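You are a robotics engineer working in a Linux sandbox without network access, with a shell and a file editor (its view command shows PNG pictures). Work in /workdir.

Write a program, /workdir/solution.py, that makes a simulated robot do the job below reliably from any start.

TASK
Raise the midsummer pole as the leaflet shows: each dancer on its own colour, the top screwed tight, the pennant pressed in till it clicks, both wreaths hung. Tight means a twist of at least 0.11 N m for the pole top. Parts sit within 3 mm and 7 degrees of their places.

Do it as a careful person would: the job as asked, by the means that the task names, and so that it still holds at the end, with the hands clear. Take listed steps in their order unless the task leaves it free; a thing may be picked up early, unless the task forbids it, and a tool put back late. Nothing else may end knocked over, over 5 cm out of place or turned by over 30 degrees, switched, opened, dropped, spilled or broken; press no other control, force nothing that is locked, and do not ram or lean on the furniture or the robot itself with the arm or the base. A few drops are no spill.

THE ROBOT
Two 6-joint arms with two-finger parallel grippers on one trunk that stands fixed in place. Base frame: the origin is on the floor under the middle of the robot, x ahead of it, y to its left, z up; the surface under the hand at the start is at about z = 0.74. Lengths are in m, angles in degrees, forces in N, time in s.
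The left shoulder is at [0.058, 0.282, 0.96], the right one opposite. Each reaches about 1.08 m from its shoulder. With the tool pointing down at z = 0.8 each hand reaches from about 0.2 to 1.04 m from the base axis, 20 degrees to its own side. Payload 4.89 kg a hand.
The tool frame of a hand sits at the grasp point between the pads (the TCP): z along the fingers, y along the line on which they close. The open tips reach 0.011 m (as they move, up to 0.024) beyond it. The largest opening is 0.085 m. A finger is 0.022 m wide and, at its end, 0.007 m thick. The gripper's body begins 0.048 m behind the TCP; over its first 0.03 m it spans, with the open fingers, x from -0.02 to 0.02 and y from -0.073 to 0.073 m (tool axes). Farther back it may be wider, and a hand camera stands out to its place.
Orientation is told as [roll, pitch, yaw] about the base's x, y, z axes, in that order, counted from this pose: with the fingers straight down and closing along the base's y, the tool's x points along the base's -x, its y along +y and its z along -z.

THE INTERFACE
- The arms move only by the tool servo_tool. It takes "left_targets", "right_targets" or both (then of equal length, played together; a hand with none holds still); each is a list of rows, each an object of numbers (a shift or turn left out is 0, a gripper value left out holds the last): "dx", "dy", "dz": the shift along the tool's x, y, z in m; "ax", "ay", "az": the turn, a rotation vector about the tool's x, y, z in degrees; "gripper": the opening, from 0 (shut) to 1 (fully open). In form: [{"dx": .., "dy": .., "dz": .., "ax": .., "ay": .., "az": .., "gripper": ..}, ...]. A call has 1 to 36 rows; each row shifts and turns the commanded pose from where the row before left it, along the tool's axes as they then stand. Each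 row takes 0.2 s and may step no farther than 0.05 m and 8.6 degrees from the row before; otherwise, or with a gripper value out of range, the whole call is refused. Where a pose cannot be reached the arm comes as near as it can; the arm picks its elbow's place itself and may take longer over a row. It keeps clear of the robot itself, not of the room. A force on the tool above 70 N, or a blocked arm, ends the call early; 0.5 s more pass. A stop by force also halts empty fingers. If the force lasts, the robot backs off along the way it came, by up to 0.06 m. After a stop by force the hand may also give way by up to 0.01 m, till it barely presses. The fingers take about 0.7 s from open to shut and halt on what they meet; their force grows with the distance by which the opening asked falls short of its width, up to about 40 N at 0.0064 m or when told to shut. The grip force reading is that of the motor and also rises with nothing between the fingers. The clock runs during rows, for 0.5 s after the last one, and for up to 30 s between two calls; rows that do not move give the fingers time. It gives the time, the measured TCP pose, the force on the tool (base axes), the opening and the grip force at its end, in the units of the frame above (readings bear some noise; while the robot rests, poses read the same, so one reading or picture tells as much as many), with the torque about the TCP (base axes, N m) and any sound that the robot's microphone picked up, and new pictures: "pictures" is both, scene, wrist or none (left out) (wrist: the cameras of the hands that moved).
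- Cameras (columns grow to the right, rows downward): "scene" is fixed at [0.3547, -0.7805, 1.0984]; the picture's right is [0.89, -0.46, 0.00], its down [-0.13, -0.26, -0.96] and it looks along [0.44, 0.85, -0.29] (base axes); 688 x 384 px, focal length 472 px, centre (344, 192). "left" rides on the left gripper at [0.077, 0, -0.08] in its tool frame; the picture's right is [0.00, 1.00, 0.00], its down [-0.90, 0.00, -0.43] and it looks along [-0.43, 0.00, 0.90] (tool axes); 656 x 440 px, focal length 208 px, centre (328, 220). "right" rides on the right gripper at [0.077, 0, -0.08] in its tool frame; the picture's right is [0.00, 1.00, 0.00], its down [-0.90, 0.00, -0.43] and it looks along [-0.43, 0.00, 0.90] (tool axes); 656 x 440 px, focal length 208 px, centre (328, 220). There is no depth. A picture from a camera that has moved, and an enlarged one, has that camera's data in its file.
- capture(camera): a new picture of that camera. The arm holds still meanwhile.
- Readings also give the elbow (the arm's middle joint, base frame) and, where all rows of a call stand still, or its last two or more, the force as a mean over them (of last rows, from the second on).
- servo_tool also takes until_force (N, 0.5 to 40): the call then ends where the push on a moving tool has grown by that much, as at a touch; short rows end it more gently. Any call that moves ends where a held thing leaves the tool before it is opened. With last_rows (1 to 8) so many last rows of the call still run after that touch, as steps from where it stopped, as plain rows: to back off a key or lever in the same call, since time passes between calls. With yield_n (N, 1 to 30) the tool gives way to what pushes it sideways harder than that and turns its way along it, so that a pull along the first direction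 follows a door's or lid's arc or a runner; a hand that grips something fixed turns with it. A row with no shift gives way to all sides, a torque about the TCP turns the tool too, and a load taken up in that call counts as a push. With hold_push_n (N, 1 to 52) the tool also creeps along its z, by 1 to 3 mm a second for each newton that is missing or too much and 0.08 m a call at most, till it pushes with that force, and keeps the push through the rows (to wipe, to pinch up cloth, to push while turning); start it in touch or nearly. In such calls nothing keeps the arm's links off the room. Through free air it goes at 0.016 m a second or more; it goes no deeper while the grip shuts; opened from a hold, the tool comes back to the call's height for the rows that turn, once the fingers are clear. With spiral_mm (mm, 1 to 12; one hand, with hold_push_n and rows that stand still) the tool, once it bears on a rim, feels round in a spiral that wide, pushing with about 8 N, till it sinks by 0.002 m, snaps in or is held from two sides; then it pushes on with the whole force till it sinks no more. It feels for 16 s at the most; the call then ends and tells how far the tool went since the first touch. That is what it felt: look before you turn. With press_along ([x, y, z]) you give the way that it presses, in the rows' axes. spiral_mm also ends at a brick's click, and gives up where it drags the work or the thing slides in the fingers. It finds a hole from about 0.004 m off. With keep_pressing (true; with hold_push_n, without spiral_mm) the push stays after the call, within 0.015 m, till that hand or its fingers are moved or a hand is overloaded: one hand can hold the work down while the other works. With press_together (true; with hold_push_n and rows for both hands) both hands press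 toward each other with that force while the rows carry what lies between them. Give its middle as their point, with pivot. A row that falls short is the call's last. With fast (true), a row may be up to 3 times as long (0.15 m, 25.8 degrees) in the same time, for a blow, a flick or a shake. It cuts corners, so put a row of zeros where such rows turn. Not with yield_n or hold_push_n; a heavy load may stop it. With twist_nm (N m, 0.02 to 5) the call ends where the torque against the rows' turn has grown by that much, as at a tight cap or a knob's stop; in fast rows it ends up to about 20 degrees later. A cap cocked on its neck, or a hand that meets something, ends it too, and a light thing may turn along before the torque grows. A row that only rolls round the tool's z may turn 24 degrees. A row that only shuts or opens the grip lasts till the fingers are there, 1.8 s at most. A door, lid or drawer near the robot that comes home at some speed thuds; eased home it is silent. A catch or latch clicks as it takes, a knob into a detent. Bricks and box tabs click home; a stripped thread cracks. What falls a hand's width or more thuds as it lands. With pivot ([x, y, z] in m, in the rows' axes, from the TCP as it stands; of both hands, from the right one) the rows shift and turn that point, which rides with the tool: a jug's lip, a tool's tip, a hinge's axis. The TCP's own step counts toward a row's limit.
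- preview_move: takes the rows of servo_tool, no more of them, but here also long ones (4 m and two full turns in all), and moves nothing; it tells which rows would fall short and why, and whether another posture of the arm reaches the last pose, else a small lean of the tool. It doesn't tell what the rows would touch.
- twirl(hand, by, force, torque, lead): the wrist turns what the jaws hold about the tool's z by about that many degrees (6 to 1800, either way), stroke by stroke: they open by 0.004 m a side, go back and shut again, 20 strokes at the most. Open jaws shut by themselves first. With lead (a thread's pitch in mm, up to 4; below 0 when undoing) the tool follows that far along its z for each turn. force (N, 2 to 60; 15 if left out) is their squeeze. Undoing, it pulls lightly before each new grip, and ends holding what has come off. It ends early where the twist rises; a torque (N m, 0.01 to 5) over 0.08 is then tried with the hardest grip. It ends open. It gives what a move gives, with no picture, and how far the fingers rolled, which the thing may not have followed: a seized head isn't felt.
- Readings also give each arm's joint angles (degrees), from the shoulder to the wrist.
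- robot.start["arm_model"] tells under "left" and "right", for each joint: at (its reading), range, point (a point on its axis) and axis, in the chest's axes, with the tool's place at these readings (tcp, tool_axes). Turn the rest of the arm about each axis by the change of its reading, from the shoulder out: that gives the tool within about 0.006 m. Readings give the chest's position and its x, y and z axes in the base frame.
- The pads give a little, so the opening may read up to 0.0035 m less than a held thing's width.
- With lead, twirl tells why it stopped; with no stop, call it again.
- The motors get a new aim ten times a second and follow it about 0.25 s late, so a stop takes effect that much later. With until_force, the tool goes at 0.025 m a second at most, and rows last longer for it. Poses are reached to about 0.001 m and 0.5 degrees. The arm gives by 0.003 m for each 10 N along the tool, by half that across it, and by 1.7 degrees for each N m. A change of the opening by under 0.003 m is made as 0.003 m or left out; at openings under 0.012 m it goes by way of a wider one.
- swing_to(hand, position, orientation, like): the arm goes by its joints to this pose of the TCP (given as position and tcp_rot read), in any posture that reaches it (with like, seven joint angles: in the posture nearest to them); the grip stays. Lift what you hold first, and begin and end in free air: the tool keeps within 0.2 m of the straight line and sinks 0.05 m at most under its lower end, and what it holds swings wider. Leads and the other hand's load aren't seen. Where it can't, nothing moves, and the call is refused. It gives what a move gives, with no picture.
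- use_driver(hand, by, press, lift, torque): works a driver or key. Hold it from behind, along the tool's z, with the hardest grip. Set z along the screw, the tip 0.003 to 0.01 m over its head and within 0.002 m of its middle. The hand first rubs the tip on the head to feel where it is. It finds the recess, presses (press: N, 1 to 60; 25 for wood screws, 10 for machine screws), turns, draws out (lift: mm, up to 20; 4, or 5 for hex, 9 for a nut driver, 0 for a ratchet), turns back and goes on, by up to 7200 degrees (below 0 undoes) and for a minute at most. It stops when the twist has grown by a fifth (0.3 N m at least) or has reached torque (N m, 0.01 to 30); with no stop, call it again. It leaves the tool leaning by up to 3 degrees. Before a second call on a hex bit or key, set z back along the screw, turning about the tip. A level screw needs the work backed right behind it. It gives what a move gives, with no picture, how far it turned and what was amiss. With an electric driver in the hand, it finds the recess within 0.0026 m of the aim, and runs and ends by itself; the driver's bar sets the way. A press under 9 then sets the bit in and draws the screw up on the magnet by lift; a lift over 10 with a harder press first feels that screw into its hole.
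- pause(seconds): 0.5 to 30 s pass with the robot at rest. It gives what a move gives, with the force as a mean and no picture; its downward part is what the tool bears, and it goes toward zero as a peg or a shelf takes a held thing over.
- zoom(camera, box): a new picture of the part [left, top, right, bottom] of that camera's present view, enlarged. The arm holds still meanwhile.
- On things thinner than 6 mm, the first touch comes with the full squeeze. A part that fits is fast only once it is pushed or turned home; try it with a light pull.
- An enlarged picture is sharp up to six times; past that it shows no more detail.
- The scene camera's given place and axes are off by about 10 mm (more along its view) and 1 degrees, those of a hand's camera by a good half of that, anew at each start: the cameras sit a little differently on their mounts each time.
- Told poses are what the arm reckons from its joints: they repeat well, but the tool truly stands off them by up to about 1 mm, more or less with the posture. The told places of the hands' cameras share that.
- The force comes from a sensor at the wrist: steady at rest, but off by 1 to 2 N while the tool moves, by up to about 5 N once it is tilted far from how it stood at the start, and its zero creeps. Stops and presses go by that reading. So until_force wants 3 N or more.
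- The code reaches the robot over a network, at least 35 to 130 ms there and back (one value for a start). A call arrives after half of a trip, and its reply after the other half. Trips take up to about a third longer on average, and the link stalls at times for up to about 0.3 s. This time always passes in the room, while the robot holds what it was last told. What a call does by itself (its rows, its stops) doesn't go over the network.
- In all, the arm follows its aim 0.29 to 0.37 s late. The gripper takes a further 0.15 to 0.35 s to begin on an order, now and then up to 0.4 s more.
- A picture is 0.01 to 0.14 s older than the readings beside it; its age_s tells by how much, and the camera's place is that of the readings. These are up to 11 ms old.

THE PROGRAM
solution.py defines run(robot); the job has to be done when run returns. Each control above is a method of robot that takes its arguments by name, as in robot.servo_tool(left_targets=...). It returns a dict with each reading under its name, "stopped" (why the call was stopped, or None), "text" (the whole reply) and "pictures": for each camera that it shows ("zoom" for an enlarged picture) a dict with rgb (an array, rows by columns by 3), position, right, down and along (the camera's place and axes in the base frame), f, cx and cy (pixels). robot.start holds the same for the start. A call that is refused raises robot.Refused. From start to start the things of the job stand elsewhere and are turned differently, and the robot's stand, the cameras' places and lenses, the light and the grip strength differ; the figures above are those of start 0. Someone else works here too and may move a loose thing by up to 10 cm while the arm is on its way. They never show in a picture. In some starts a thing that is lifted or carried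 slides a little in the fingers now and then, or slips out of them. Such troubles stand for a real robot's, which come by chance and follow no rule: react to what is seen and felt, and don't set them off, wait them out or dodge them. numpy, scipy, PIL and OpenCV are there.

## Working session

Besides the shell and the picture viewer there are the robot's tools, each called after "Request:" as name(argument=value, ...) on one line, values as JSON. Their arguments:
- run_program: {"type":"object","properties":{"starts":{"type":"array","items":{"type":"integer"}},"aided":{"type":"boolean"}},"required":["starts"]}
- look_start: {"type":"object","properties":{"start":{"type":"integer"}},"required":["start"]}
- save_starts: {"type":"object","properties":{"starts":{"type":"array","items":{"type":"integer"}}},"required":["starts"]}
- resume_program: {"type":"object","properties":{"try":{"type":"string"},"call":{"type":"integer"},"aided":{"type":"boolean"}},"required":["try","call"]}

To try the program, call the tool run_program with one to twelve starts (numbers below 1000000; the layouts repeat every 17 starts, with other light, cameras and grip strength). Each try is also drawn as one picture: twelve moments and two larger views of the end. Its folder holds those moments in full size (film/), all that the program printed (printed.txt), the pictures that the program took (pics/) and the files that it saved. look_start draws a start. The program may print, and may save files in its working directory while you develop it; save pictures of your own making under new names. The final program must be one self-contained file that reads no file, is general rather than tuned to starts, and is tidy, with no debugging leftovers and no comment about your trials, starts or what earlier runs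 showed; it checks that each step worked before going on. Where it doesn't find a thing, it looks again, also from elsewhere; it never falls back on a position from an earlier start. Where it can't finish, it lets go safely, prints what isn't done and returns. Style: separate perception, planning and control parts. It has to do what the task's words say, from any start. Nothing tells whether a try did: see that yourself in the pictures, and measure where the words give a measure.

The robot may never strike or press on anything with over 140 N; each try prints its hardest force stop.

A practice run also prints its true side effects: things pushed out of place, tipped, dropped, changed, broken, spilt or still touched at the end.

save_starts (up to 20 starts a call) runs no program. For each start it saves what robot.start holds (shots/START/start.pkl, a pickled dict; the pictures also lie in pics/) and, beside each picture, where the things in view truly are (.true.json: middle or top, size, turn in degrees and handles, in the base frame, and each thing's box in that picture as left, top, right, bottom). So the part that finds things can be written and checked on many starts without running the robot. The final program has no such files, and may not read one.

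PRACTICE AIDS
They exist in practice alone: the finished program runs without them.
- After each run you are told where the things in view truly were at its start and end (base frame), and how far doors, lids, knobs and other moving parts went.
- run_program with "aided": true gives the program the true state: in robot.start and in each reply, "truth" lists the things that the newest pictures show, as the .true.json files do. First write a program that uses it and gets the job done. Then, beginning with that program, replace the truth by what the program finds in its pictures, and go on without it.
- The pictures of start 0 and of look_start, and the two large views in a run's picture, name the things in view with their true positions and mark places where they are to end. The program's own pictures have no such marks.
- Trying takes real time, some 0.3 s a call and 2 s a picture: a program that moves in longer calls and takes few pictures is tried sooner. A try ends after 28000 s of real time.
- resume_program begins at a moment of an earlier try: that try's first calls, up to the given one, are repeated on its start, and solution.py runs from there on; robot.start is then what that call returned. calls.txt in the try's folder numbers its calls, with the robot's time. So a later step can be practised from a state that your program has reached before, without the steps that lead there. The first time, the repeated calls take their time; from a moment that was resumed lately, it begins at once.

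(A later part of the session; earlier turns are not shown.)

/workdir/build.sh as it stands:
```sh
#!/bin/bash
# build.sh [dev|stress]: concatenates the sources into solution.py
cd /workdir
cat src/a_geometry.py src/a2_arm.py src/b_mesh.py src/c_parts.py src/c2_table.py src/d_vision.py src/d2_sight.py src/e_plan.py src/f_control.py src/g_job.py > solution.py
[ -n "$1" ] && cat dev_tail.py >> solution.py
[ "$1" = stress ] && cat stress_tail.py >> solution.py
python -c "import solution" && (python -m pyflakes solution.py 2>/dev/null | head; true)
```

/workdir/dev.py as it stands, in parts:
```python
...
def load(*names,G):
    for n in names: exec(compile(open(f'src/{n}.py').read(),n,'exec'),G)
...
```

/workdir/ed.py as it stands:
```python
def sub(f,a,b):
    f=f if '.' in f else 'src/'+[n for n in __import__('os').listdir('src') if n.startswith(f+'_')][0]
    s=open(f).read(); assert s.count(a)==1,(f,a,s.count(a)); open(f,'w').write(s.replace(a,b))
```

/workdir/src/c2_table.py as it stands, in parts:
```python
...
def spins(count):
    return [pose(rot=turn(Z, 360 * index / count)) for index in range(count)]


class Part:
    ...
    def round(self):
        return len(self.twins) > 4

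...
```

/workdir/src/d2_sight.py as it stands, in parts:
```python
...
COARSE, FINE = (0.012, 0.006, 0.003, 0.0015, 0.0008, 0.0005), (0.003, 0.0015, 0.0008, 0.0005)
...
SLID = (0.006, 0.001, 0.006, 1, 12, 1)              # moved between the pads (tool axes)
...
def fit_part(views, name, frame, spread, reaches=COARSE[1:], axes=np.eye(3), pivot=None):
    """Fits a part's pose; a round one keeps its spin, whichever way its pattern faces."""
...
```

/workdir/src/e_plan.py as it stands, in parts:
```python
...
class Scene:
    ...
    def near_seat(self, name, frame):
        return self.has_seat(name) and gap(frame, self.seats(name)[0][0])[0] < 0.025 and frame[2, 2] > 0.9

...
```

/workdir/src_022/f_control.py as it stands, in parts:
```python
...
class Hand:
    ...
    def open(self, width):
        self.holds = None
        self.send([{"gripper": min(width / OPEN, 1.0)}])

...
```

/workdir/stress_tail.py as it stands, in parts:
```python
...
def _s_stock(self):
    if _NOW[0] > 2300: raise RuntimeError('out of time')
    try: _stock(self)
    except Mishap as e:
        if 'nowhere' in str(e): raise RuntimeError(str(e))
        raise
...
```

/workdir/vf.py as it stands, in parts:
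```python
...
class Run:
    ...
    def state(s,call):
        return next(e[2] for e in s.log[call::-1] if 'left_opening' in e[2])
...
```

Request:
resume_program(try="022_start12", call=444, aided=true)

```text
start 12: the program ran to its end; ended at 2223 s after 477 calls; force stops 0; side effects: none; picture: runs/024_start12/film.png
truly, at the start (base frame, m): maypole foot middle [0.878, 0.05, 0.756], turned 145.0 degrees; peg dancer middle [0.783, 0.25, 0.766], turned -127.0 degrees; peg dancer middle [0.685, 0.014, 0.766], turned 152.0 degrees; peg dancer middle [0.644, 0.2, 0.766], turned 117.0 degrees; peg dancer middle [0.843, 0.268, 0.766], turned -77.0 degrees; peg dancer middle [0.818, 0.201, 0.766], turned -69.0 degrees; garlanded pole middle [0.81, -0.19, 0.842], turned -90.0 degrees; crossbar middle [0.666, -0.182, 0.746], turned -104.0 degrees; flower wreath middle [0.805, 0.577, 0.747], turned -61.0 degrees; flower wreath middle [0.711, 0.109, 0.747], turned 115.0 degrees; pole top middle [0.95, -0.292, 0.752], turned -176.0 degrees; pennant middle [0.835, -0.106, 0.777], turned 10.0 degrees; address label middle [0.785, 0.72, 0.815], turned -90.0 degrees
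truly, at the end (base frame, m): maypole foot middle [0.721, 0.01, 0.756], turned 90.0 degrees; peg dancer middle [0.669, 0.009, 0.788], turned -127.0 degrees; peg dancer middle [0.706, -0.041, 0.788], turned 128.0 degrees; peg dancer middle [0.764, -0.021, 0.788], turned 126.0 degrees; peg dancer middle [0.764, 0.041, 0.788], turned -128.0 degrees; peg dancer middle [0.705, 0.06, 0.788], turned -70.0 degrees; garlanded pole middle [0.721, 0.01, 0.84], turned -92.0 degrees; crossbar middle [0.721, 0.01, 0.918], turned -92.0 degrees; flower wreath middle [0.711, 0.485, 0.747], turned 15.0 degrees; flower wreath middle [0.728, 0.208, 0.747], turned 85.0 degrees; pole top middle [0.721, 0.01, 0.951], turned -117.0 degrees; pennant middle [0.784, -0.12, 0.761], turned -14.0 degrees
truly, parts that move: green mailer right inner wall turns from 90 (shut) to 0 (open) degrees: 0 at the start, 0 to 0 on the way, 0 at the end
drops []
Mishap: the white dancer is not where it seemed to be
The purple dancer may not look outward.
The red dancer may not look outward.
The blue dancer may not look outward.
The yellow dancer may not look outward.
The white dancer may not look outward.
Mishap: no hand can bring the pennant to its place
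Mishap: no hand can bring the pennant to its place
Mishap: no hand can bring the pennant to its place
Mishap: no hand can bring the pennant to its place
Mishap: no hand can bring the pennant to its place
Mishap: no hand can bring the pennant to its place
Mishap: no hand can bring the pennant to its place
Mishap: no hand can bring the pennant to its place
Mishap: no hand can bring the pennant to its place
Mishap: no hand can bring the pennant to its place
Mishap: no hand can bring the pennant to its place
Mishap: no hand can bring the pennant to its place
Mishap: no hand can bring the pennant to its place
Not done: fitting the pennant, fitting the left wreath, fitting the right wreath, pressing the pennant home
at ['91']
sim 2223 cpu 460 calls 478
```

```bash
cd /workdir; grep -E "drag|wipe|feel.*3 0.002|close pennant|look_again right pennant" runs/024_start12/trace.txt | cut -c1-170; python - <<'E'
import pickle
L=pickle.load(open('/workdir/runs/024_start12/log.pkl','rb'))
for s in L['seeks']:
    if s['name']=='pennant' and s['kind']=='close': print(s['calls'], s['out'].round(4)[:3].tolist())
E
```

```text
  84 1238.8     = close pennant off [0.5 2.5 0.9] tilt 91 true 90
 158 1406.3   drag pennant drag(3.4 right [-85 -31 0] lean0)
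 161 1418.6     look_again right pennant
 165 1424.9     feel [-0.0 -0.0 -30.8] 3 0.002 -> 1 at[767.8 -119.7 782.7] F[0.1 0.1 0.7] M[0.02 0.08 0.01] w0.0
 166 1430.4     wipe [-84.6 -30.8 0.0] ->  at[683.2 -149.9 763.8] F[2.4 0.4 4.6] M[0.11 0.00 0.02] w0.0
 192 1507.1     = close pennant off [0.6 2.0 -0.1] tilt 91 true 90
 192 1507.1   drag pennant drag(5.2 right [-69 -58 0] lean15)
 194 1537.8     look_again right pennant
 198 1545.9     feel [-0.0 -0.0 -34.0] 3 0.002 -> 1 at[764.4 -120.4 774.4] F[0.3 0.4 0.2] M[0.00 0.12 0.03] w0.0
 199 1551.5     wipe [-68.9 -57.9 0.0] ->  at[695.3 -177.1 765.5] F[2.5 1.8 3.4] M[0.03 0.10 0.02] w0.0
 227 1630.8     = close pennant off [0.0 1.7 0.4] tilt 91 true 90
 227 1630.8   drag pennant drag(9.4 right [-50 -42 0] lean15)
 229 1662.4     look_again right pennant
 233 1670.4     feel [-0.0 -0.0 -34.5] 3 0.002 -> 1 at[764.2 -120.3 773.8] F[0.6 -0.1 -0.2] M[0.05 0.18 0.00] w0.0
 234 1674.8     wipe [-49.8 -41.8 0.0] ->  at[714.7 -162.3 765.5] F[2.4 1.7 2.6] M[0.02 0.19 0.03] w0.0
 262 1752.9     = close pennant off [-0.2 1.7 0.4] tilt 92 true 90
 262 1752.9   drag pennant drag(12.0 right [-69 -58 0] lean15)
 264 1780.1     look_again right pennant
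 268 1787.9     feel [-0.0 -0.0 -34.5] 3 0.002 -> 1 at[763.5 -120.6 773.4] F[0.9 0.0 1.0] M[0.01 0.18 0.03] w0.0
 269 1793.5     wipe [-68.9 -57.9 0.0] ->  at[694.4 -177.8 765.5] F[2.2 2.0 2.9] M[0.01 0.17 0.05] w0.0
 295 1869.2     = close pennant off [0.1 1.7 0.6] tilt 91 true 90
[78, 80, 83] [[0.735, -0.6515, -0.1878, 0.7718], [-0.1568, 0.1061, -0.9819, -0.0818], [0.6596, 0.7512, -0.0241, 0.7459]]
[187, 189, 191] [[0.7195, -0.6686, -0.1879, 0.7723], [-0.1557, 0.1084, -0.9818, -0.0823], [0.6768, 0.7357, -0.0261, 0.7455]]
[221, 223, 226] [[0.7182, -0.6683, -0.1941, 0.773], [-0.1546, 0.1187, -0.9808, -0.0827], [0.6785, 0.7344, -0.018, 0.7457]]
[256, 259, 261] [[0.718, -0.6652, -0.2049, 0.7731], [-0.17, 0.1179, -0.9784, -0.0834], [0.6749, 0.7373, -0.0284, 0.7462]]
[290, 292, 294] [[0.7082, -0.6729, -0.2139, 0.7739], [-0.1662, 0.1355, -0.9767, -0.0836], [0.6862, 0.7272, -0.0159, 0.7457]]
```

```bash
cd /workdir; python - <<'E'
from ed import sub
sub('c2','''0.006, 0.0011, 0.038 * Z + 0.005 * X''','''0.006, 0.0011, 0.016 * Z''')
E
cat src/a_geometry.py src/b_mesh.py; awk 'length>120{print FILENAME":"FNR": "length}' src/*.py
```

```text
"""Raises the midsummer pole: dancers, pole, crossbar, top, pennant, wreaths."""
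import functools
import itertools
from collections import namedtuple

import cv2
import numpy as np
from scipy import ndimage
from scipy.optimize import least_squares
from scipy.spatial import cKDTree
from scipy.spatial.transform import Rotation

# =============================================================================
# GEOMETRY: poses are 4 x 4 matrices, lengths in m, angles in degrees
# =============================================================================
MM = 0.001
X, Y, Z = np.eye(3)
DOWN = np.diag([-1.0, 1.0, -1.0])       # tool axes at roll = pitch = yaw = 0


def norm(v):
    return float(np.linalg.norm(v))


def unit(v):
    return np.asarray(v, float) / max(norm(v), 1e-12)


def wrap(angle, period=360.0):
    return (angle + period / 2) % period - period / 2


def heading(v):
    return float(np.degrees(np.arctan2(v[1], v[0])))


def level(angle):
    """The level unit vector with that heading."""
    return np.array([np.cos(np.radians(angle)), np.sin(np.radians(angle)), 0.0])


def angle_between(a, b):
    return float(np.degrees(np.arccos(np.clip(unit(a) @ unit(b), -1, 1))))


def turn(axis, angle=1.0):
    """Rotation matrix of the rotation vector axis * angle."""
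    return cv2.Rodrigues(np.asarray(axis, float) * np.radians(angle))[0]


def turn_vector(rot):
    return np.degrees(Rotation.from_matrix(rot).as_rotvec())


def turn_onto(a, b):
    """The least rotation that takes direction a to direction b."""
    return turn(unit(np.cross(a, b)), angle_between(a, b))


def pose(place=(0, 0, 0), rot=None):
    out = np.eye(4)
    out[:3, 3] = place
    if rot is not None:
        out[:3, :3] = rot
    return out


def inverse(frame):
    return pose(-frame[:3, :3].T @ frame[:3, 3], frame[:3, :3].T)


def apply(frame, points):
    return np.asarray(points, float) @ frame[:3, :3].T + frame[:3, 3]


def shifted(frame, shift):
    """The pose moved by a shift given in base axes."""
    return pose(frame[:3, 3] + shift, frame[:3, :3])


def backed(tool, distance):
    """The pose moved back along its own z."""
    return shifted(tool, -distance * tool[:3, 2])


def turned(frame, rot, centre):
    """The pose turned about a point; rot and centre are in base axes."""
    return pose(centre + rot @ (frame[:3, 3] - centre), rot @ frame[:3, :3])


def gap(a, b):
    """Distance and angle between two poses."""
    return norm(a[:3, 3] - b[:3, 3]), norm(turn_vector(a[:3, :3].T @ b[:3, :3]))


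def between(a, b, share):
    """The pose that lies that share of the straight way from a to b."""
    rot = a[:3, :3] @ turn(turn_vector(a[:3, :3].T @ b[:3, :3]), share)
    return pose(a[:3, 3] + share * (b[:3, 3] - a[:3, 3]), rot)


def axes_from(z, y):
    """Right-handed axes with this z, and a y as near to the given one as may be."""
    z = unit(z)
    x = unit(np.cross(y, z))
    return np.column_stack([x, np.cross(z, x), z])


def tool_axes(yaw, lean=0.0):
    """Tool pointing down, leaning away from its camera's side by lean."""
    return turn(Z, yaw) @ turn(Y, -lean) @ DOWN


# =============================================================================
# MODELS: the parts as coloured triangle meshes (drawn in mm)
# =============================================================================
PAINTS = ("green", "leaf", "wood", "brass", "dark", "skin", "red", "blue", "yellow", "purple", "white",
          "brown", "slate", "hidden")
PAINT = {name: index for index, name in enumerate(PAINTS)}


def skin_over(rings, paints, closed=True):
    """Triangles between successive rings of points; one paint for each band."""
    rings = np.asarray(rings, float)
    count = rings.shape[1]
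    here = np.arange(count if closed else count - 1)
    ahead = (here + 1) % count
    faces, colours = [], []
    for band in range(len(rings) - 1):
        low, high = band * count, (band + 1) * count
        faces += [np.c_[low + here, low + ahead, high + ahead], np.c_[low + here, high + ahead, high + here]]
        colours += [PAINT[paints if isinstance(paints, str) else paints[band]]] * (2 * len(here))
    return rings.reshape(-1, 3), np.vstack(faces), np.array(colours)


def lathe(profile, paints, sides=24):
    """Solid of revolution about z; the profile lists (radius, height) from below."""
    angles = np.arange(sides) * 2 * np.pi / sides
    return skin_over([np.c_[r * np.cos(angles), r * np.sin(angles), np.full(sides, z)] for r, z in profile], paints)


def block(profile, paints):
    """Solid of rectangular section; the profile lists (half length, half width, height)."""
    return skin_over([[(a, b, z), (-a, b, z), (-a, -b, z), (a, -b, z)] for a, b, z in profile], paints)


def box(half_length, half_width, low, high, paint):
    return block([(0, 0, low), (half_length, half_width, low), (half_length, half_width, high), (0, 0, high)], paint)


def torus(radius, tube, paint, sides=24, facets=8):
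    angles = np.arange(facets + 1) * 2 * np.pi / facets
    return lathe(zip(radius + tube * np.cos(angles), tube * np.sin(angles)), paint, sides)


def garland(start, end, tube, turns):
    """Two cords wound about z, from one (radius, height) to another."""
    rings = []
    for t in np.linspace(0, 1, 12 * turns + 1):
        radius, height = np.array(start) * (1 - t) + np.array(end) * t
        out = level(360 * turns * t)
        along = unit(np.cross(Z, out) * 2 * np.pi * radius * turns + Z * (end[1] - start[1]))
        across = np.cross(along, out)
        rings.append([radius * out + Z * height + tube * way for way in (0.8 * out, across, -0.8 * out, -across)])
    return [placed(skin_over(rings, "leaf"), rot=turn(Z, side)) for side in (0, 180)]


def placed(piece, place=(0, 0, 0), rot=None):
    return apply(pose(place, rot), piece[0]), piece[1], piece[2]


class Model:
    """A mesh with its edges, and points spread over its surface."""

    def __init__(self, *pieces):
        points, faces, paints = [], [], []
        for piece_points, piece_faces, piece_paints in pieces:
            _, first, same = np.unique(np.round(piece_points, 5) + 0.0, axis=0, return_index=True, return_inverse=True)
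            order = np.argsort(first)
            merged = np.argsort(order)[same.ravel()][piece_faces]
            whole = (merged != np.roll(merged, 1, axis=1)).all(axis=1)
            faces.append(merged[whole] + sum(map(len, points)))
            paints.append(piece_paints[whole])
            points.append(piece_points[first[order]] * MM)
        self.points, self.faces, self.paints = np.vstack(points), np.vstack(faces), np.concatenate(paints)
        corners = self.points[self.faces]
        normals = np.cross(corners[:, 1] - corners[:, 0], corners[:, 2] - corners[:, 0])
        self.areas = np.linalg.norm(normals, axis=1) / 2
        self.normals = normals / np.maximum(2 * self.areas, 1e-15)[:, None]
        self.middles = corners.mean(axis=1)
        self.centre = (self.points.min(axis=0) + self.points.max(axis=0)) / 2
        self.radius = np.linalg.norm(self.points - self.centre, axis=1).max()
        sharing = {}
        for index, face in enumerate(self.faces):
            for a, b in zip(face, np.roll(face, 1)):
                sharing.setdefault((min(a, b), max(a, b)), []).append(index)
        self.edges = np.array(list(sharing))
        self.edge_faces = np.array([(pair[0], pair[-1]) for pair in sharing.values()])
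        self.spots, self.spot_faces = self.spread(700)
        self.cloud = self.spread(int(np.clip(self.areas.sum() / 0.0035 ** 2, 100, 1500)))[0]
        self.grain = 0.35 * np.sqrt(self.areas.sum() / len(self.cloud))

    def spread(self, count):
        """Points spread evenly over the surface, and the faces they lie on."""
        steps = (np.arange(count) + 0.5) / count
        faces = np.searchsorted(np.cumsum(self.areas) / self.areas.sum(), steps)
        u, v = np.sqrt((np.arange(count) * 0.754877) % 1), (np.arange(count) * 0.569840) % 1
        weights = np.c_[1 - u, u * (1 - v), u * v]
        return np.einsum("nk,nkd->nd", weights, self.points[self.faces[faces]]), faces

src/d2_sight.py:195: 121
src/e_plan.py:63: 124
```

```bash
cd /workdir; cat src/d_vision.py
```

```text
# =============================================================================
# PERCEPTION: pictures, colours, and the fitting of models to pictures
# =============================================================================
# Each paint as (log red/green, log blue/green, log brightness) against the table top, and its spread.
SHADES = np.array([
    [(-0.34, -0.33, -0.62), (0.14, 0.17, 0.55)],    # green
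    [(-0.40, -0.29, -0.88), (0.19, 0.20, 0.55)],    # leaf
    [(0.08, -0.15, -0.12), (0.07, 0.12, 0.35)],     # wood
    [(0.18, -0.66, -0.50), (0.16, 0.38, 0.55)],     # brass
    [(-0.20, -0.20, -1.80), (0.35, 0.35, 0.65)],    # dark
    [(0.15, -0.09, -0.08), (0.09, 0.13, 0.35)],     # skin
    [(1.00, -0.03, -0.78), (0.32, 0.25, 0.45)],     # red
    [(-0.44, 0.58, -0.72), (0.27, 0.22, 0.45)],     # blue
    [(0.16, -1.00, -0.32), (0.12, 0.38, 0.38)],     # yellow
    [(0.29, 0.70, -0.68), (0.18, 0.24, 0.45)],      # purple
    [(-0.02, 0.06, 0.03), (0.06, 0.08, 0.34)],      # white
    [(0.32, -0.30, -0.65), (0.14, 0.20, 0.45)],     # brown
    [(-0.10, 0.17, -1.26), (0.16, 0.22, 0.55)],     # slate
    [(0.00, 0.00, -9.00), (0.10, 0.10, 0.10)],      # hidden
])


def shade_of(rgb):
    """Colours that are already divided by the table's colour, as shades."""
    logs = np.log(np.maximum(rgb, 0) + 0.04)
    bright = np.log(np.maximum(rgb.mean(axis=-1), 0) + 0.04)
    return np.stack([logs[..., 0] - logs[..., 1], logs[..., 2] - logs[..., 1], bright], axis=-1)


def likeness(shade, paint, gloom=0.0):
    """From 0 to 1: how well a shade goes with a paint (an index, or an array of them) that may lie in gloom."""
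    miss = shade - SHADES[paint, 0]
    miss[..., 2] -= np.clip(miss[..., 2], -gloom, 0)
    return np.exp(-0.5 * np.maximum(((miss / SHADES[paint, 1]) ** 2).sum(axis=-1) - 2.0, 0))


def tint_of(rgb):
    """How a colour stands out from the table top and its shadows; strong colours are toned down."""
    tint = shade_of(rgb)
    tint[..., 2] = 0.35 * np.minimum(tint[..., 2] + 0.25, 0)
    return tint / np.sqrt(np.linalg.norm(tint, axis=-1, keepdims=True) + 0.15)


def paint_colours(paints):
    """The colours of paints against the table top; -1 is the table itself."""
    shade = np.where(np.asarray(paints)[..., None] < 0, 0.0, SHADES[paints, 0])
    rgb = np.exp(shade[..., [0, 2, 1]] * [1, 0, 1])
    return np.maximum(rgb / rgb.mean(axis=-1, keepdims=True) * np.exp(shade[..., 2:]) - 0.04, 0)


def exposure(rgb):
    """How bright the table top comes out in a picture that is divided by its usual colour."""
    shade = shade_of(rgb[::6, ::6])
    plain = (np.abs(shade[..., 0]) < 0.08) & (np.abs(shade[..., 1]) < 0.1) & (shade[..., 2] > -0.7)
    return float(np.clip(np.exp(np.median(shade[plain][:, 2])), 0.7, 1.4)) if plain.mean() > 0.1 else 1.0


class View:
    """A picture with the pose of the camera that took it."""

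    def __init__(self, picture, camera, table_colour):
        self.rgb = np.asarray(picture["rgb"], np.float32)[..., :3] / np.asarray(table_colour, np.float32)
        self.rgb /= exposure(self.rgb)
        self.f = picture["f"]
        self.middle = np.array([picture["cx"], picture["cy"]])
        self.size = np.array(self.rgb.shape[1::-1])
        self.camera = camera
        self.side, self.tool = None, None       # the hand that bears the camera, and its pose
        self.in_hand = []           # (model, pose) of its fingers and of what they hold
        self.screens = []           # (model, pose) of all things that may hide what is sought
        self.gloom = 0.0            # how much darker than in the open what is sought may be (log)
        self.blurred, self.tints, self.explained = {}, None, set()

    @property
    def eye(self):
        return self.camera[:3, 3]

    def project(self, points):
        """Pixels and depths of points in the base frame."""
        local = (np.asarray(points) - self.eye) @ self.camera[:3, :3]
        return self.f * local[..., :2] / np.maximum(local[..., 2:], 1e-3) + self.middle, local[..., 2]

    def rays(self, pixels):
        flat = (np.asarray(pixels, float) - self.middle) / self.f
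        return np.concatenate([flat, np.ones_like(flat[..., :1])], axis=-1) @ self.camera[:3, :3].T

    def on_level(self, pixels, height):
        """Where the rays through pixels meet a level plane."""
        rays = self.rays(pixels)
        return self.eye + rays * ((height - self.eye[2]) / np.minimum(rays[..., 2:], -1e-3))

    def within(self, pixels, margin=1.0):
        return ((pixels > margin) & (pixels < self.size - margin)).all(axis=-1)

    def colours(self, pixels, blur=0.0):
        blur = round(blur * 2) / 2
        if blur not in self.blurred:
            self.blurred[blur] = cv2.GaussianBlur(self.rgb, (0, 0), blur) if blur else self.rgb
        image = self.blurred[blur]
        spot = np.clip(pixels - 0.5, 0, self.size - 1.001)
        col, row = spot[..., 0].astype(int), spot[..., 1].astype(int)
        u, v = (spot[..., 0] - col)[..., None], (spot[..., 1] - row)[..., None]
        return ((image[row, col] * (1 - u) + image[row, col + 1] * u) * (1 - v)
                + (image[row + 1, col] * (1 - u) + image[row + 1, col + 1] * u) * v)


def cast(view, things, pixels):
    """Depth and paint of the nearest of the posed models at each pixel (inf and -1 where there is none)."""
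    depths, paints = np.full(len(pixels), np.inf), np.full(len(pixels), -1)
    for model, frame in things:
        spots, depth = view.project(apply(frame, model.points))
        if not len(pixels) or (spots.min(0) > pixels.max(0)).any() or (spots.max(0) < pixels.min(0)).any():
            continue
        facing = ((apply(inverse(frame), view.eye) - model.middles) * model.normals).sum(axis=1) > 0
        shown = np.flatnonzero(facing & (depth[model.faces] > 0.004).all(axis=1))
        corners = spots[model.faces[shown]]
        low, high = corners.min(axis=1), corners.max(axis=1)
        u, v = pixels[:, :1], pixels[:, 1:]
        pixel, face = np.nonzero((u >= low[:, 0]) & (u <= high[:, 0]) & (v >= low[:, 1]) & (v <= high[:, 1]))
        to = corners[face] - pixels[pixel, None]
        ahead, behind = np.roll(to, -1, axis=1), np.roll(to, 1, axis=1)
        shares = ahead[..., 0] * behind[..., 1] - ahead[..., 1] * behind[..., 0]
        total = shares.sum(axis=1, keepdims=True)
        shares = shares / np.where(np.abs(total) < 1e-9, np.nan, total)
        hit = (shares >= -1e-6).all(axis=1)
        pixel, face = pixel[hit], shown[face[hit]]
        found = 1 / (shares[hit] / depth[model.faces[face]]).sum(axis=1)
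        nearer = np.flatnonzero(found < depths[pixel])
        nearer = nearer[np.argsort(-found[nearer])]
        depths[pixel[nearer]], paints[pixel[nearer]] = found[nearer], model.paints[face[nearer]]
    return depths, paints


def outline(view, model, frame, count=260):
    """Visible points on the model's outlines and colour borders.

    Gives the points (model frame), their pixels, the outward normals there and the paints within and without."""
    facing = ((apply(inverse(frame), view.eye) - model.middles) * model.normals).sum(axis=1) > 0
    one, other = model.edge_faces.T
    border = facing[one] & facing[other] & ((model.paints[one] != model.paints[other]) | (one == other))
    edges = np.flatnonzero((facing[one] != facing[other]) | border)
    ends = model.points[model.edges[edges]]
    spots, _ = view.project(apply(frame, ends))
    along = spots[:, 1] - spots[:, 0]
    lengths = np.linalg.norm(along, axis=1) * view.within(spots, -0.5 * view.size.max()).any(axis=1) + 1e-9
    count = int(np.clip(lengths.sum() / 2, 1, count))
    marks = (np.arange(count) + 0.5) / count * lengths.sum()
    which = np.searchsorted(np.cumsum(lengths), marks)
    share = 1 - (np.cumsum(lengths)[which] - marks) / lengths[which]
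    points = ends[which, 0] + share[:, None] * (ends[which, 1] - ends[which, 0])
    pixels, depths = view.project(apply(frame, points))
    normals = along[which, ::-1] * [1, -1] / lengths[which, None]
    step = 0.00035 * view.f / np.maximum(depths, 0.01)[:, None] * normals
    hits, paints = cast(view, [(model, frame)], np.vstack([pixels - step, pixels + step]))
    hits, paints = hits.reshape(2, -1), paints.reshape(2, -1)
    flip = np.abs(hits[1] - depths) < np.abs(hits[0] - depths)
    normals[flip] *= -1
    inner, outer = np.where(flip, paints[::-1], paints)
    good = (inner != outer) & (inner >= 0) & (hits.min(axis=0) > depths - 0.004) & view.within(pixels, 3)
    good &= (inner != PAINT["hidden"]) & (outer != PAINT["hidden"]) & (depths > 0.02)
    if view.screens:
        around = np.vstack([pixels + 0.0015 * view.f / np.maximum(depths, 0.01)[:, None] * way
                            for way in ((1, 0), (-1, 0), (0, 1), (0, -1))])
        good &= cast(view, view.screens, around)[0].reshape(4, -1).min(axis=0) > depths + 0.004
    return points[good], pixels[good], normals[good], inner[good], outer[good]


def find_edges(view, pixels, normals, inner, outer, reach):
    """Seeks, along each normal, the step between the two paints. Gives offsets (px) and their merits."""
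    stride = max(0.5, reach / 12)
    side = 5 if stride < 0.75 else 3
    count = int(np.ceil(reach / stride)) + side
    offsets = np.arange(-count, count + 1) * stride
    spots = pixels[:, None] + offsets[None, :, None] * normals[:, None]
    tangents = (normals[:, ::-1] * [1, -1])[:, None] * max(1.0, stride)
    profile = sum(view.colours(spots + way * tangents, 0.5 * stride if stride > 1 else 0) for way in (-1, 0, 1)) / 3
    windows = np.lib.stride_tricks.sliding_window_view(profile, 2 * side + 1, axis=1)
    before, after = windows[..., :side // 2 + 1].mean(axis=-1), windows[..., -(side // 2 + 1):].mean(axis=-1)
    shade_in, shade_out = shade_of(before), shade_of(after)
    contrast = np.linalg.norm((shade_in - shade_out) * [2.5, 2.5, 1.0], axis=-1)
    across = unit_rows(before - after)
    slope = ((windows[..., side - 1] - windows[..., side + 1]) * across).sum(axis=-1)
    merit = likeness(shade_in, inner[:, None], view.gloom) * (1.3 - likeness(shade_out, inner[:, None], view.gloom))
    merit *= np.where(outer[:, None] < 0, 1.0, likeness(shade_out, outer[:, None], view.gloom))
    merit *= contrast / (contrast + 0.35) * view.within(spots[:, side:-side])
    centres = offsets[side:-side]
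    sharp = np.sqrt(np.clip(slope / np.maximum(np.linalg.norm(before - after, axis=-1), 0.08), 0, 1))
    best = np.argmax(merit * sharp * np.exp(-0.5 * (centres / reach) ** 2), axis=1)
    rows = np.arange(len(best))
    fall = -np.diff(np.einsum("nck,nc->nk", windows[rows, best], across[rows, best]), axis=1)
    fall = np.maximum(fall - 0.3 * fall.max(axis=1, keepdims=True), 0) + 1e-9
    fine = (fall * (np.arange(2 * side) - side + 0.5)).sum(axis=1) / fall.sum(axis=1) * stride
    return centres[best] + fine, merit[rows, best]


def unit_rows(vectors):
    return vectors / np.maximum(np.linalg.norm(vectors, axis=-1, keepdims=True), 1e-9)


def match(view, model, frame, reach):
    """Model points, the edge pixels found for them within reach (m), normals and merits."""
    points, pixels, normals, inner, outer = outline(view, model, frame)
    if not len(points):
        return points, pixels, normals, np.zeros(0)
    scale = view.f / max(view.project(apply(frame, points))[1].mean(), 0.02)
    offsets, merits = find_edges(view, pixels, normals, inner, outer, max(1.5, reach * scale))
    return points, pixels + offsets[:, None] * normals, normals, np.where(merits > 0.08, merits, 0)


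class Fit:
    """A model's pose, the share of its outline that was found in place, and how much the pictures resemble it."""

    def __init__(self, frame, support, score):
        self.frame, self.support, self.score = frame, support, score
        self.proof = 0.0        # the support, with each point of the outline counted by how much it tells
        self.facing = None      # of a dancer: the heading in which it looks


def fit(views, model, frame, spread, reaches=(0.006, 0.003, 0.0015, 0.0008, 0.0005), axes=np.eye(3), pivot=None,
        spin=0.0):
    """Fits the model's pose to the views.

    spread says how far the pose may be off: three shifts (m) and three turns (degrees) along axes, about pivot.
    spin is a further turn about the model's own z."""
    pivot = apply(frame, model.centre) if pivot is None else pivot
    spread = np.maximum(np.r_[spread[:3], np.radians(spread[3:]), np.radians(spin)], 1e-7)
    change, now = np.zeros(7), frame
    for reach in reaches:
        matches = [(view, *match(view, model, now, reach)) for view in views]
        if sum(np.count_nonzero(found[-1]) for found in matches) < 8:
            return Fit(now, 0.0, 0.0)
        for _ in range(4):
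            slopes, misses, merits, slack = [], [], [], []
            for view, points, edges, normals, merit in matches:
                world = apply(now, points)
                pixels, depths = view.project(world)
                pull = np.c_[normals, -(normals * (pixels - view.middle)).sum(axis=1) / view.f] @ view.camera[:3, :3].T
                slopes.append(np.c_[pull @ axes, np.cross(world - pivot - axes @ change[:3], pull) @ axes,
                                    np.cross(world - now[:3, 3], pull) @ now[:3, 2]])
                misses.append(((edges - pixels) * normals).sum(axis=1) * depths / view.f)
                merits.append(merit)
                slack.append(np.maximum(0.4 * reach, 0.5 * depths / view.f))
            slopes, misses, merits, slack = map(np.concatenate, (slopes, misses, merits, slack))
            weights = merits / (1 + (misses / slack) ** 2) ** 2 / (2 * slack) ** 2
            normal = slopes.T @ (slopes * weights[:, None]) + np.diag(spread ** -2)
            change += np.linalg.solve(normal, slopes.T @ (weights * misses) - change / spread ** 2)
            now = shifted(turned(frame, turn(np.degrees(axes @ change[3:6])), pivot), axes @ change[:3])
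            now = now @ pose(rot=turn(Z, np.degrees(change[6])))
    in_place = (merits > 0) & (np.abs(misses) < np.maximum(1.6 * slack, 0.0004))
    found = Fit(now, float(in_place.mean()), resemblance(views, model, now))
    leverage = (np.linalg.qr(np.vstack([slopes[:, :6], np.diag([0.1] * 3 + [0.003] * 3)]))[0][:-6] ** 2).sum(axis=1)
    found.proof = float(np.average(in_place, weights=leverage))
    return found


def resemblance(views, model, frame):
    """Up to 1: how well the model explains what stands out from the known things; nan if it is out of sight."""
    agree = total = seen = 0.0
    for view in views:
        pixels, depths = view.project(apply(frame, model.points))
        if depths.min() < 0.02:
            continue
        scale = view.f / depths.mean()
        low, high = np.clip([pixels.min(axis=0) - 0.005 * scale, pixels.max(axis=0) + 0.005 * scale], 0, view.size)
        step = max(0.001 * scale, 1.0, np.sqrt(np.prod(high - low) / 4000))
        grid = np.stack(np.meshgrid(*(np.arange(a, b, step) for a, b in zip(low, high))), axis=-1)
        if min(grid.shape[:2]) < 4:
            continue
        (depth, paint), (other_depth, other_paint) = (
            [out.reshape(grid.shape[:2]) for out in cast(view, things, grid.reshape(-1, 2))]
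            for things in ([(model, frame)], view.screens))
        shows = depth < other_depth + 0.001
        shows &= np.isfinite(depth)
        both = np.where(shows, paint, other_paint)
        margin = np.ones((2 * int(0.003 * scale / step + 1) + 1,) * 2)
        used = (cv2.dilate(shows.astype(np.uint8), margin) > 0) & (shows | ~np.isfinite(depth))
        used &= cv2.dilate((both == PAINT["hidden"]).astype(np.uint8), np.ones((3, 3))) == 0
        drawn, known = (tint_of(cv2.GaussianBlur(paint_colours(paints), (0, 0), max(0.7, 1.2 / step)))
                        for paints in (both, np.where(shows & (other_paint == PAINT["hidden"]), -1, other_paint)))
        drawn, shown = (drawn - known)[used], (tint_of(view.colours(grid, min(0.6 * step, 4))) - known)[used]
        area = (step / scale) ** 2
        agree += 2 * area * (drawn * shown).sum()
        total += area * (drawn ** 2 + shown ** 2).sum()
        seen = max(seen, area * (used & shows).sum())
    return agree / total if seen > 0.04 * model.areas.sum() else np.nan


def blank_known(view):
    """Works out the view's tints, and blanks them where they are those of the known things."""
    known = {(id(model), (inverse(view.camera) @ frame).tobytes()): (model, frame) for model, frame in view.screens}
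    if view.tints is None or view.explained - set(known):
        view.tints, view.explained = tint_of(cv2.GaussianBlur(view.rgb, (0, 0), 0.7)), set()
    for model, frame in (thing for mark, thing in known.items() if mark not in view.explained):
        pixels = view.project(apply(frame, model.points))[0]
        low, high = np.clip([pixels.min(axis=0) - 3, pixels.max(axis=0) + 3], 0, view.size).astype(int)
        if (high - low).min() > 3:
            grid = np.stack(np.meshgrid(*(np.arange(a, b, 2) + 1.0 for a, b in zip(low, high))), axis=-1)
            lots = np.array_split(grid.reshape(-1, 2), grid.size // 8000 + 1)
            paints = np.concatenate([cast(view, [(model, frame)], lot)[1] for lot in lots]).reshape(grid.shape[:2])
            tints = view.tints[low[1]:high[1], low[0]:high[0]]
            for paint in np.unique(paints[paints >= 0]):
                where = cv2.dilate(np.kron(paints == paint, np.ones((2, 2))).astype(np.uint8), np.ones((5, 5))) > 0
                alike = tints @ unit(tint_of(paint_colours(paint))) > 0.8 * np.linalg.norm(tints, axis=-1)
                tints[where[:len(tints), :tints.shape[1]] & (alike | (paint == PAINT["hidden"]))] = 0
    view.explained = set(known)


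def probes(model, rest, count):
    """A few spots of each paint of a resting model, and some just off its surface: points, normals, paints."""
    points, normals = apply(rest, model.spots), model.normals[model.spot_faces] @ rest[:3, :3].T
    paints = model.paints[model.spot_faces]
    usable = (normals[:, 2] > -0.4) & (paints != PAINT["hidden"])
    weights = np.cumsum(usable / np.sqrt(np.bincount(paints)[paints]))
    on = np.searchsorted(weights, (np.arange(count) + 0.5) / count * weights[-1])
    beside = points + 0.004 * normals
    off = np.flatnonzero(usable & (normals[:, 2] < 0.7) & (cKDTree(points).query(beside)[0] > 0.0035))
    off = off[np.linspace(0, len(off) - 1, min(count // 2, len(off))).astype(int)]
    return np.r_[points[on], beside[off]], normals[np.r_[on, off]], np.r_[paints[on], np.full(len(off), -1)]


def agreement(view, points, normals, paints, places, yaws):
    """A quick resemblance, from probes alone, for many places and yaws at once."""
    turns = Rotation.from_euler("z", yaws[:, None], degrees=True).as_matrix()
    pixels = view.project(places[:, None] + points @ turns.transpose(0, 2, 1))[0]
    facing = np.einsum("nk,nkd->nd", unit_rows(view.eye - places - points.mean(axis=0) * Z), turns) @ normals.T
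    weights = np.maximum(np.where(paints < 0, 1.5 - 3 * np.abs(facing), facing), 0)
    col, row = np.moveaxis(np.clip(pixels, 0, view.size - 1).astype(int), -1, 0)
    shown, drawn = view.tints[row, col] * view.within(pixels)[..., None], tint_of(paint_colours(paints))
    agree = np.einsum("nk,nkd,kd->n", weights, shown, drawn)
    return 2 * agree / (np.einsum("nk,nkd,nkd->n", weights, shown, shown) + weights @ (drawn ** 2).sum(axis=1) + 1e-6)


def best_by_cell(places, scores, cell, each, count):
    """Indices of the best scores, with only so many from each cell of the table."""
    cells = np.round(places[:, :2] / cell) @ [1, 1e4]
    order = np.lexsort((-scores, cells))
    order = order[np.arange(len(order)) - np.searchsorted(cells[order], cells[order]) < each]
    return order[np.argsort(-scores[order])[:count]]


def proposals(view, model, rest, key, allowed, grain):
    """Poses, with their quick scores, that put a spot of the key paint on a pixel of about that colour."""
    keyed = np.flatnonzero(model.paints[model.spot_faces] == PAINT[key])
    points = apply(rest, model.spots[keyed])
    anchor = points[np.argmax(model.normals[model.spot_faces[keyed]] @ rest[2, :3] + 20 * points[:, 2])]
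    sought = tint_of(paint_colours(PAINT[key]))
    along = view.tints @ unit(sought)
    like = (along > 0.45 * norm(sought)) & (along > 0.85 * np.linalg.norm(view.tints, axis=-1))
    ground = view.on_level(np.argwhere(like)[:, ::-1] + 0.5, anchor[2])
    ground = ground[np.unique(np.round(ground[:, :2] / grain) @ [1, 1e4], return_index=True)[1]]
    ground = ground[allowed(ground)]
    if not len(ground):
        return []
    steps = int(np.clip(1.2 * np.pi * np.linalg.norm(apply(rest, model.points)[:, :2], axis=1).max() / grain, 8, 90))
    circle = np.arange(steps) * 360 / steps
    places = (ground[:, None] - np.array([turn(Z, yaw) @ anchor for yaw in circle])).reshape(-1, 3)
    yaws = np.tile(circle, len(ground))
    for count, each, keep in ((20, 60, 2500), (160, 2, 40)):
        probed = probes(model, rest, count)
        scores = np.concatenate([agreement(view, *probed, places[at:at + 5000], yaws[at:at + 5000])
                                 for at in range(0, len(places), 5000)])
        best = best_by_cell(places, scores, 5 * grain, each, keep)
        places, yaws, scores = places[best], yaws[best], scores[best]
    return [(score, pose(place, turn(Z, yaw)) @ rest) for score, place, yaw in zip(scores, places, yaws)]


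def distinct(model, entries, spacing, count):
    """The best of the (score, pose) entries, leaving out those that are close to a better one."""
    kept, marks = [], np.zeros((0, 8, 3))
    for score, frame in sorted(entries, key=lambda entry: -entry[0]):
        mark = apply(frame, model.spots[::len(model.spots) // 8][:8])
        if len(kept) < count and (np.linalg.norm(marks - mark, axis=-1).max(axis=-1) > spacing).all():
            kept.append((score, frame))
            marks = np.vstack([marks, mark[None]])
    return kept


def search(views, model, rests, key, allowed, grain=0.003, each=4):
    """The likeliest poses, best first, of a model that rests in one of the given ways and may be turned at will.

    So many poses are weighed, at the most, at each spot of the table."""
    for view in views:
        blank_known(view)
    entries = [entry for view, rest in itertools.product(views, rests)
               for entry in proposals(view, model, rest, key, allowed, grain)]
    entries = distinct(model, entries, grain, 400)
    places = np.array([apply(frame, model.centre) for _, frame in entries]).reshape(-1, 3)
    chosen = best_by_cell(places, np.array([score for score, _ in entries]), 15 * grain, each, 26 + each)
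    entries = [(np.nan_to_num(resemblance(views, model, entries[index][1])), entries[index][1]) for index in chosen]
    return distinct(model, entries, 4 * grain, 12)
```

```bash
cd /workdir; export OMP_NUM_THREADS=1 OPENBLAS_NUM_THREADS=1
python - <<'E'
from ed import sub
sub('d2','''    slid = max((fit_part([view], name, found.frame, SLID, FINE, axes, pivot) for found in sorted(rough, key=worth)[-6:]),
               key=worth)
''','''    best = sorted(rough, key=worth)[-6:]
    slid = max((fit_part([view], name, found.frame, SLID, FINE, axes, pivot) for found in best), key=worth)
''')
sub('e','''        return name in ("pole", "pennant") and self.frames[name][2, 2] > 0.9 and not self.near_seat(name, self.frames[name])
''','''        frame = self.frames[name]
        return name in ("pole", "pennant") and frame[2, 2] > 0.9 and not self.near_seat(name, frame)
''')
sub('c2','''        turns = spins(72) if self.round or self.lying_grips and len(self.twins) > 1 else self.twins
''','''        turns = spins(72) if len(self.twins) > 1 and (self.round or self.lying_grips) else self.twins
''')
E
sed -i 's/^_ODDS = .*/_ODDS = dict(pennant=1)/; s/_NOW\[0\] > 2300/_NOW[0] > 1900/' stress_tail.py; ./build.sh stress; rm -rf src_025; cp -r src src_025; awk 'length>120{print FILENAME":"FNR": "length}' src/*.py
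```

```text
(no output)
```

Request:
run_program(starts=[9,10,13], aided=true)

```text
start 9: the program ran to its end; ended at 1534 s after 668 calls; force stops 0; side effects: none; picture: runs/025_start9/film.png
truly, at the start (base frame, m): maypole foot middle [0.816, 0.025, 0.756], turned 135.0 degrees; peg dancer middle [0.897, 0.46, 0.766], turned -116.0 degrees; peg dancer middle [0.739, 0.422, 0.766], turned 165.0 degrees; peg dancer middle [0.887, 0.182, 0.766], turned 112.0 degrees; peg dancer middle [0.682, 0.381, 0.766], turned -38.0 degrees; peg dancer middle [0.665, 0.19, 0.766], turned 69.0 degrees; garlanded pole middle [0.81, -0.19, 0.842], turned -90.0 degrees; crossbar middle [0.655, 0.015, 0.746], turned -100.0 degrees; flower wreath middle [0.927, 0.293, 0.747], turned 178.0 degrees; flower wreath middle [0.751, 0.276, 0.747], turned -25.0 degrees; pole top middle [0.719, -0.147, 0.752], turned 168.0 degrees; pennant middle [0.835, -0.106, 0.777], turned 10.0 degrees
truly, at the end (base frame, m): maypole foot middle [0.751, -0.003, 0.756], turned 93.0 degrees; peg dancer middle [0.699, -0.006, 0.788], turned 8.0 degrees; peg dancer middle [0.738, -0.054, 0.788], turned 134.0 degrees; peg dancer middle [0.796, -0.032, 0.788], turned 86.0 degrees; peg dancer middle [0.792, 0.031, 0.788], turned -24.0 degrees; peg dancer middle [0.732, 0.047, 0.788], turned 73.0 degrees; garlanded pole middle [0.751, -0.003, 0.84], turned -88.0 degrees; crossbar middle [0.751, -0.003, 0.918], turned -88.0 degrees; flower wreath middle [0.748, 0.07, 0.886], turned 92.0 degrees; flower wreath middle [0.753, -0.075, 0.886], turned 92.0 degrees; pole top middle [0.751, -0.003, 0.951], turned -109.0 degrees; pennant middle [0.75, 0.022, 1.0], turned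 93.0 degrees
truly, parts that move: green mailer right inner wall turns from 90 (shut) to 0 (open) degrees: 0 at the start, 0 to 0 on the way, 0 at the end
drops ['pennant']
Mishap: the pennant slipped out of the fingers
The pole stands.
at ['347']
sim 1534 cpu 300 calls 669

start 10: the program ran to its end; ended at 1034 s after 506 calls; force stops 0; side effects: none; picture: runs/025_start10/film.png
truly, at the start (base frame, m): maypole foot middle [0.86, 0.005, 0.756], turned 18.0 degrees; peg dancer middle [0.863, 0.159, 0.766], turned 71.0 degrees; peg dancer middle [0.834, 0.273, 0.766], turned -114.0 degrees; peg dancer middle [0.784, 0.129, 0.766], turned 82.0 degrees; peg dancer middle [0.686, 0.309, 0.766], turned -30.0 degrees; peg dancer middle [0.756, 0.308, 0.766], turned -36.0 degrees; garlanded pole middle [0.81, -0.29, 0.842], turned -90.0 degrees; crossbar middle [0.808, -0.126, 0.746], turned 173.0 degrees; flower wreath middle [0.897, 0.325, 0.747], turned -2.0 degrees; flower wreath middle [0.693, 0.12, 0.747], turned 122.0 degrees; pole top middle [0.669, -0.08, 0.752], turned -171.0 degrees; pennant middle [0.835, -0.206, 0.777], turned 10.0 degrees; address label middle [0.785, 0.62, 0.815], turned -90.0 degrees; label feeder middle [0.811, 0.62, 0.777], turned -90.0 degrees
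truly, at the end (base frame, m): maypole foot middle [0.751, 0.0, 0.756], turned 90.0 degrees; peg dancer middle [0.698, 0.0, 0.788], turned 72.0 degrees; peg dancer middle [0.735, -0.05, 0.788], turned 94.0 degrees; peg dancer middle [0.793, -0.031, 0.788], turned 51.0 degrees; peg dancer middle [0.794, 0.031, 0.788], turned -25.0 degrees; peg dancer middle [0.735, 0.05, 0.788], turned -6.0 degrees; garlanded pole middle [0.751, 0.0, 0.84], turned -89.0 degrees; crossbar middle [0.751, 0.0, 0.918], turned -89.0 degrees; flower wreath middle [0.75, 0.072, 0.886], turned 91.0 degrees; flower wreath middle [0.753, -0.072, 0.886], turned 91.0 degrees; pole top middle [0.751, 0.0, 0.951], turned 75.0 degrees; pennant middle [0.751, 0.025, 1.0], turned 90.0 degrees; address label middle [0.785, 0.62, 0.815], turned -90.0 degrees
drops ['pennant']
Mishap: the pennant slipped out of the fingers
The pole stands.
at ['339']
sim 1034 cpu 131 calls 507

start 13: the program ran to its end; ended at 1164 s after 568 calls; force stops 0; side effects: none; picture: runs/025_start13/film.png
truly, at the start (base frame, m): maypole foot middle [0.715, 0.059, 0.756], turned -176.0 degrees; peg dancer middle [0.666, 0.321, 0.766], turned -98.0 degrees; peg dancer middle [0.838, 0.286, 0.766], turned 65.0 degrees; peg dancer middle [0.742, 0.251, 0.766], turned 170.0 degrees; peg dancer middle [0.664, 0.175, 0.766], turned 174.0 degrees; peg dancer middle [0.84, 0.064, 0.766], turned -34.0 degrees; garlanded pole middle [0.81, -0.29, 0.842], turned -90.0 degrees; crossbar middle [0.864, -0.131, 0.746], turned 11.0 degrees; flower wreath middle [0.849, 0.206, 0.747], turned 116.0 degrees; flower wreath middle [0.925, 0.361, 0.747], turned -125.0 degrees; pole top middle [0.704, -0.38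, 0.752], turned -136.0 degrees; pennant middle [0.835, -0.206, 0.777], turned 10.0 degrees
truly, at the end (base frame, m): maypole foot middle [0.72, 0.0, 0.756], turned -91.0 degrees; peg dancer middle [0.772, -0.001, 0.788], turned -82.0 degrees; peg dancer middle [0.736, 0.05, 0.788], turned -57.0 degrees; peg dancer middle [0.677, 0.031, 0.788], turned 158.0 degrees; peg dancer middle [0.677, -0.031, 0.788], turned 142.0 degrees; peg dancer middle [0.736, -0.051, 0.788], turned -34.0 degrees; garlanded pole middle [0.72, 0.0, 0.84], turned -91.0 degrees; crossbar middle [0.72, 0.0, 0.918], turned 87.0 degrees; flower wreath middle [0.716, -0.072, 0.886], turned -93.0 degrees; flower wreath middle [0.725, 0.072, 0.886], turned 87.0 degrees; pole top middle [0.72, 0.0, 0.951], turned 160.0 degrees; pennant middle [0.72, -0.025, 1.0], turned -90.0 degrees; address label middle [0.785, 0.62, 0.815], turned -90.0 degrees
drops ['pennant']
Mishap: the pennant slipped out of the fingers
Mishap: the right wreath slipped out of the fingers
The pole stands.
at ['323', '503']
sim 1164 cpu 134 calls 569
```

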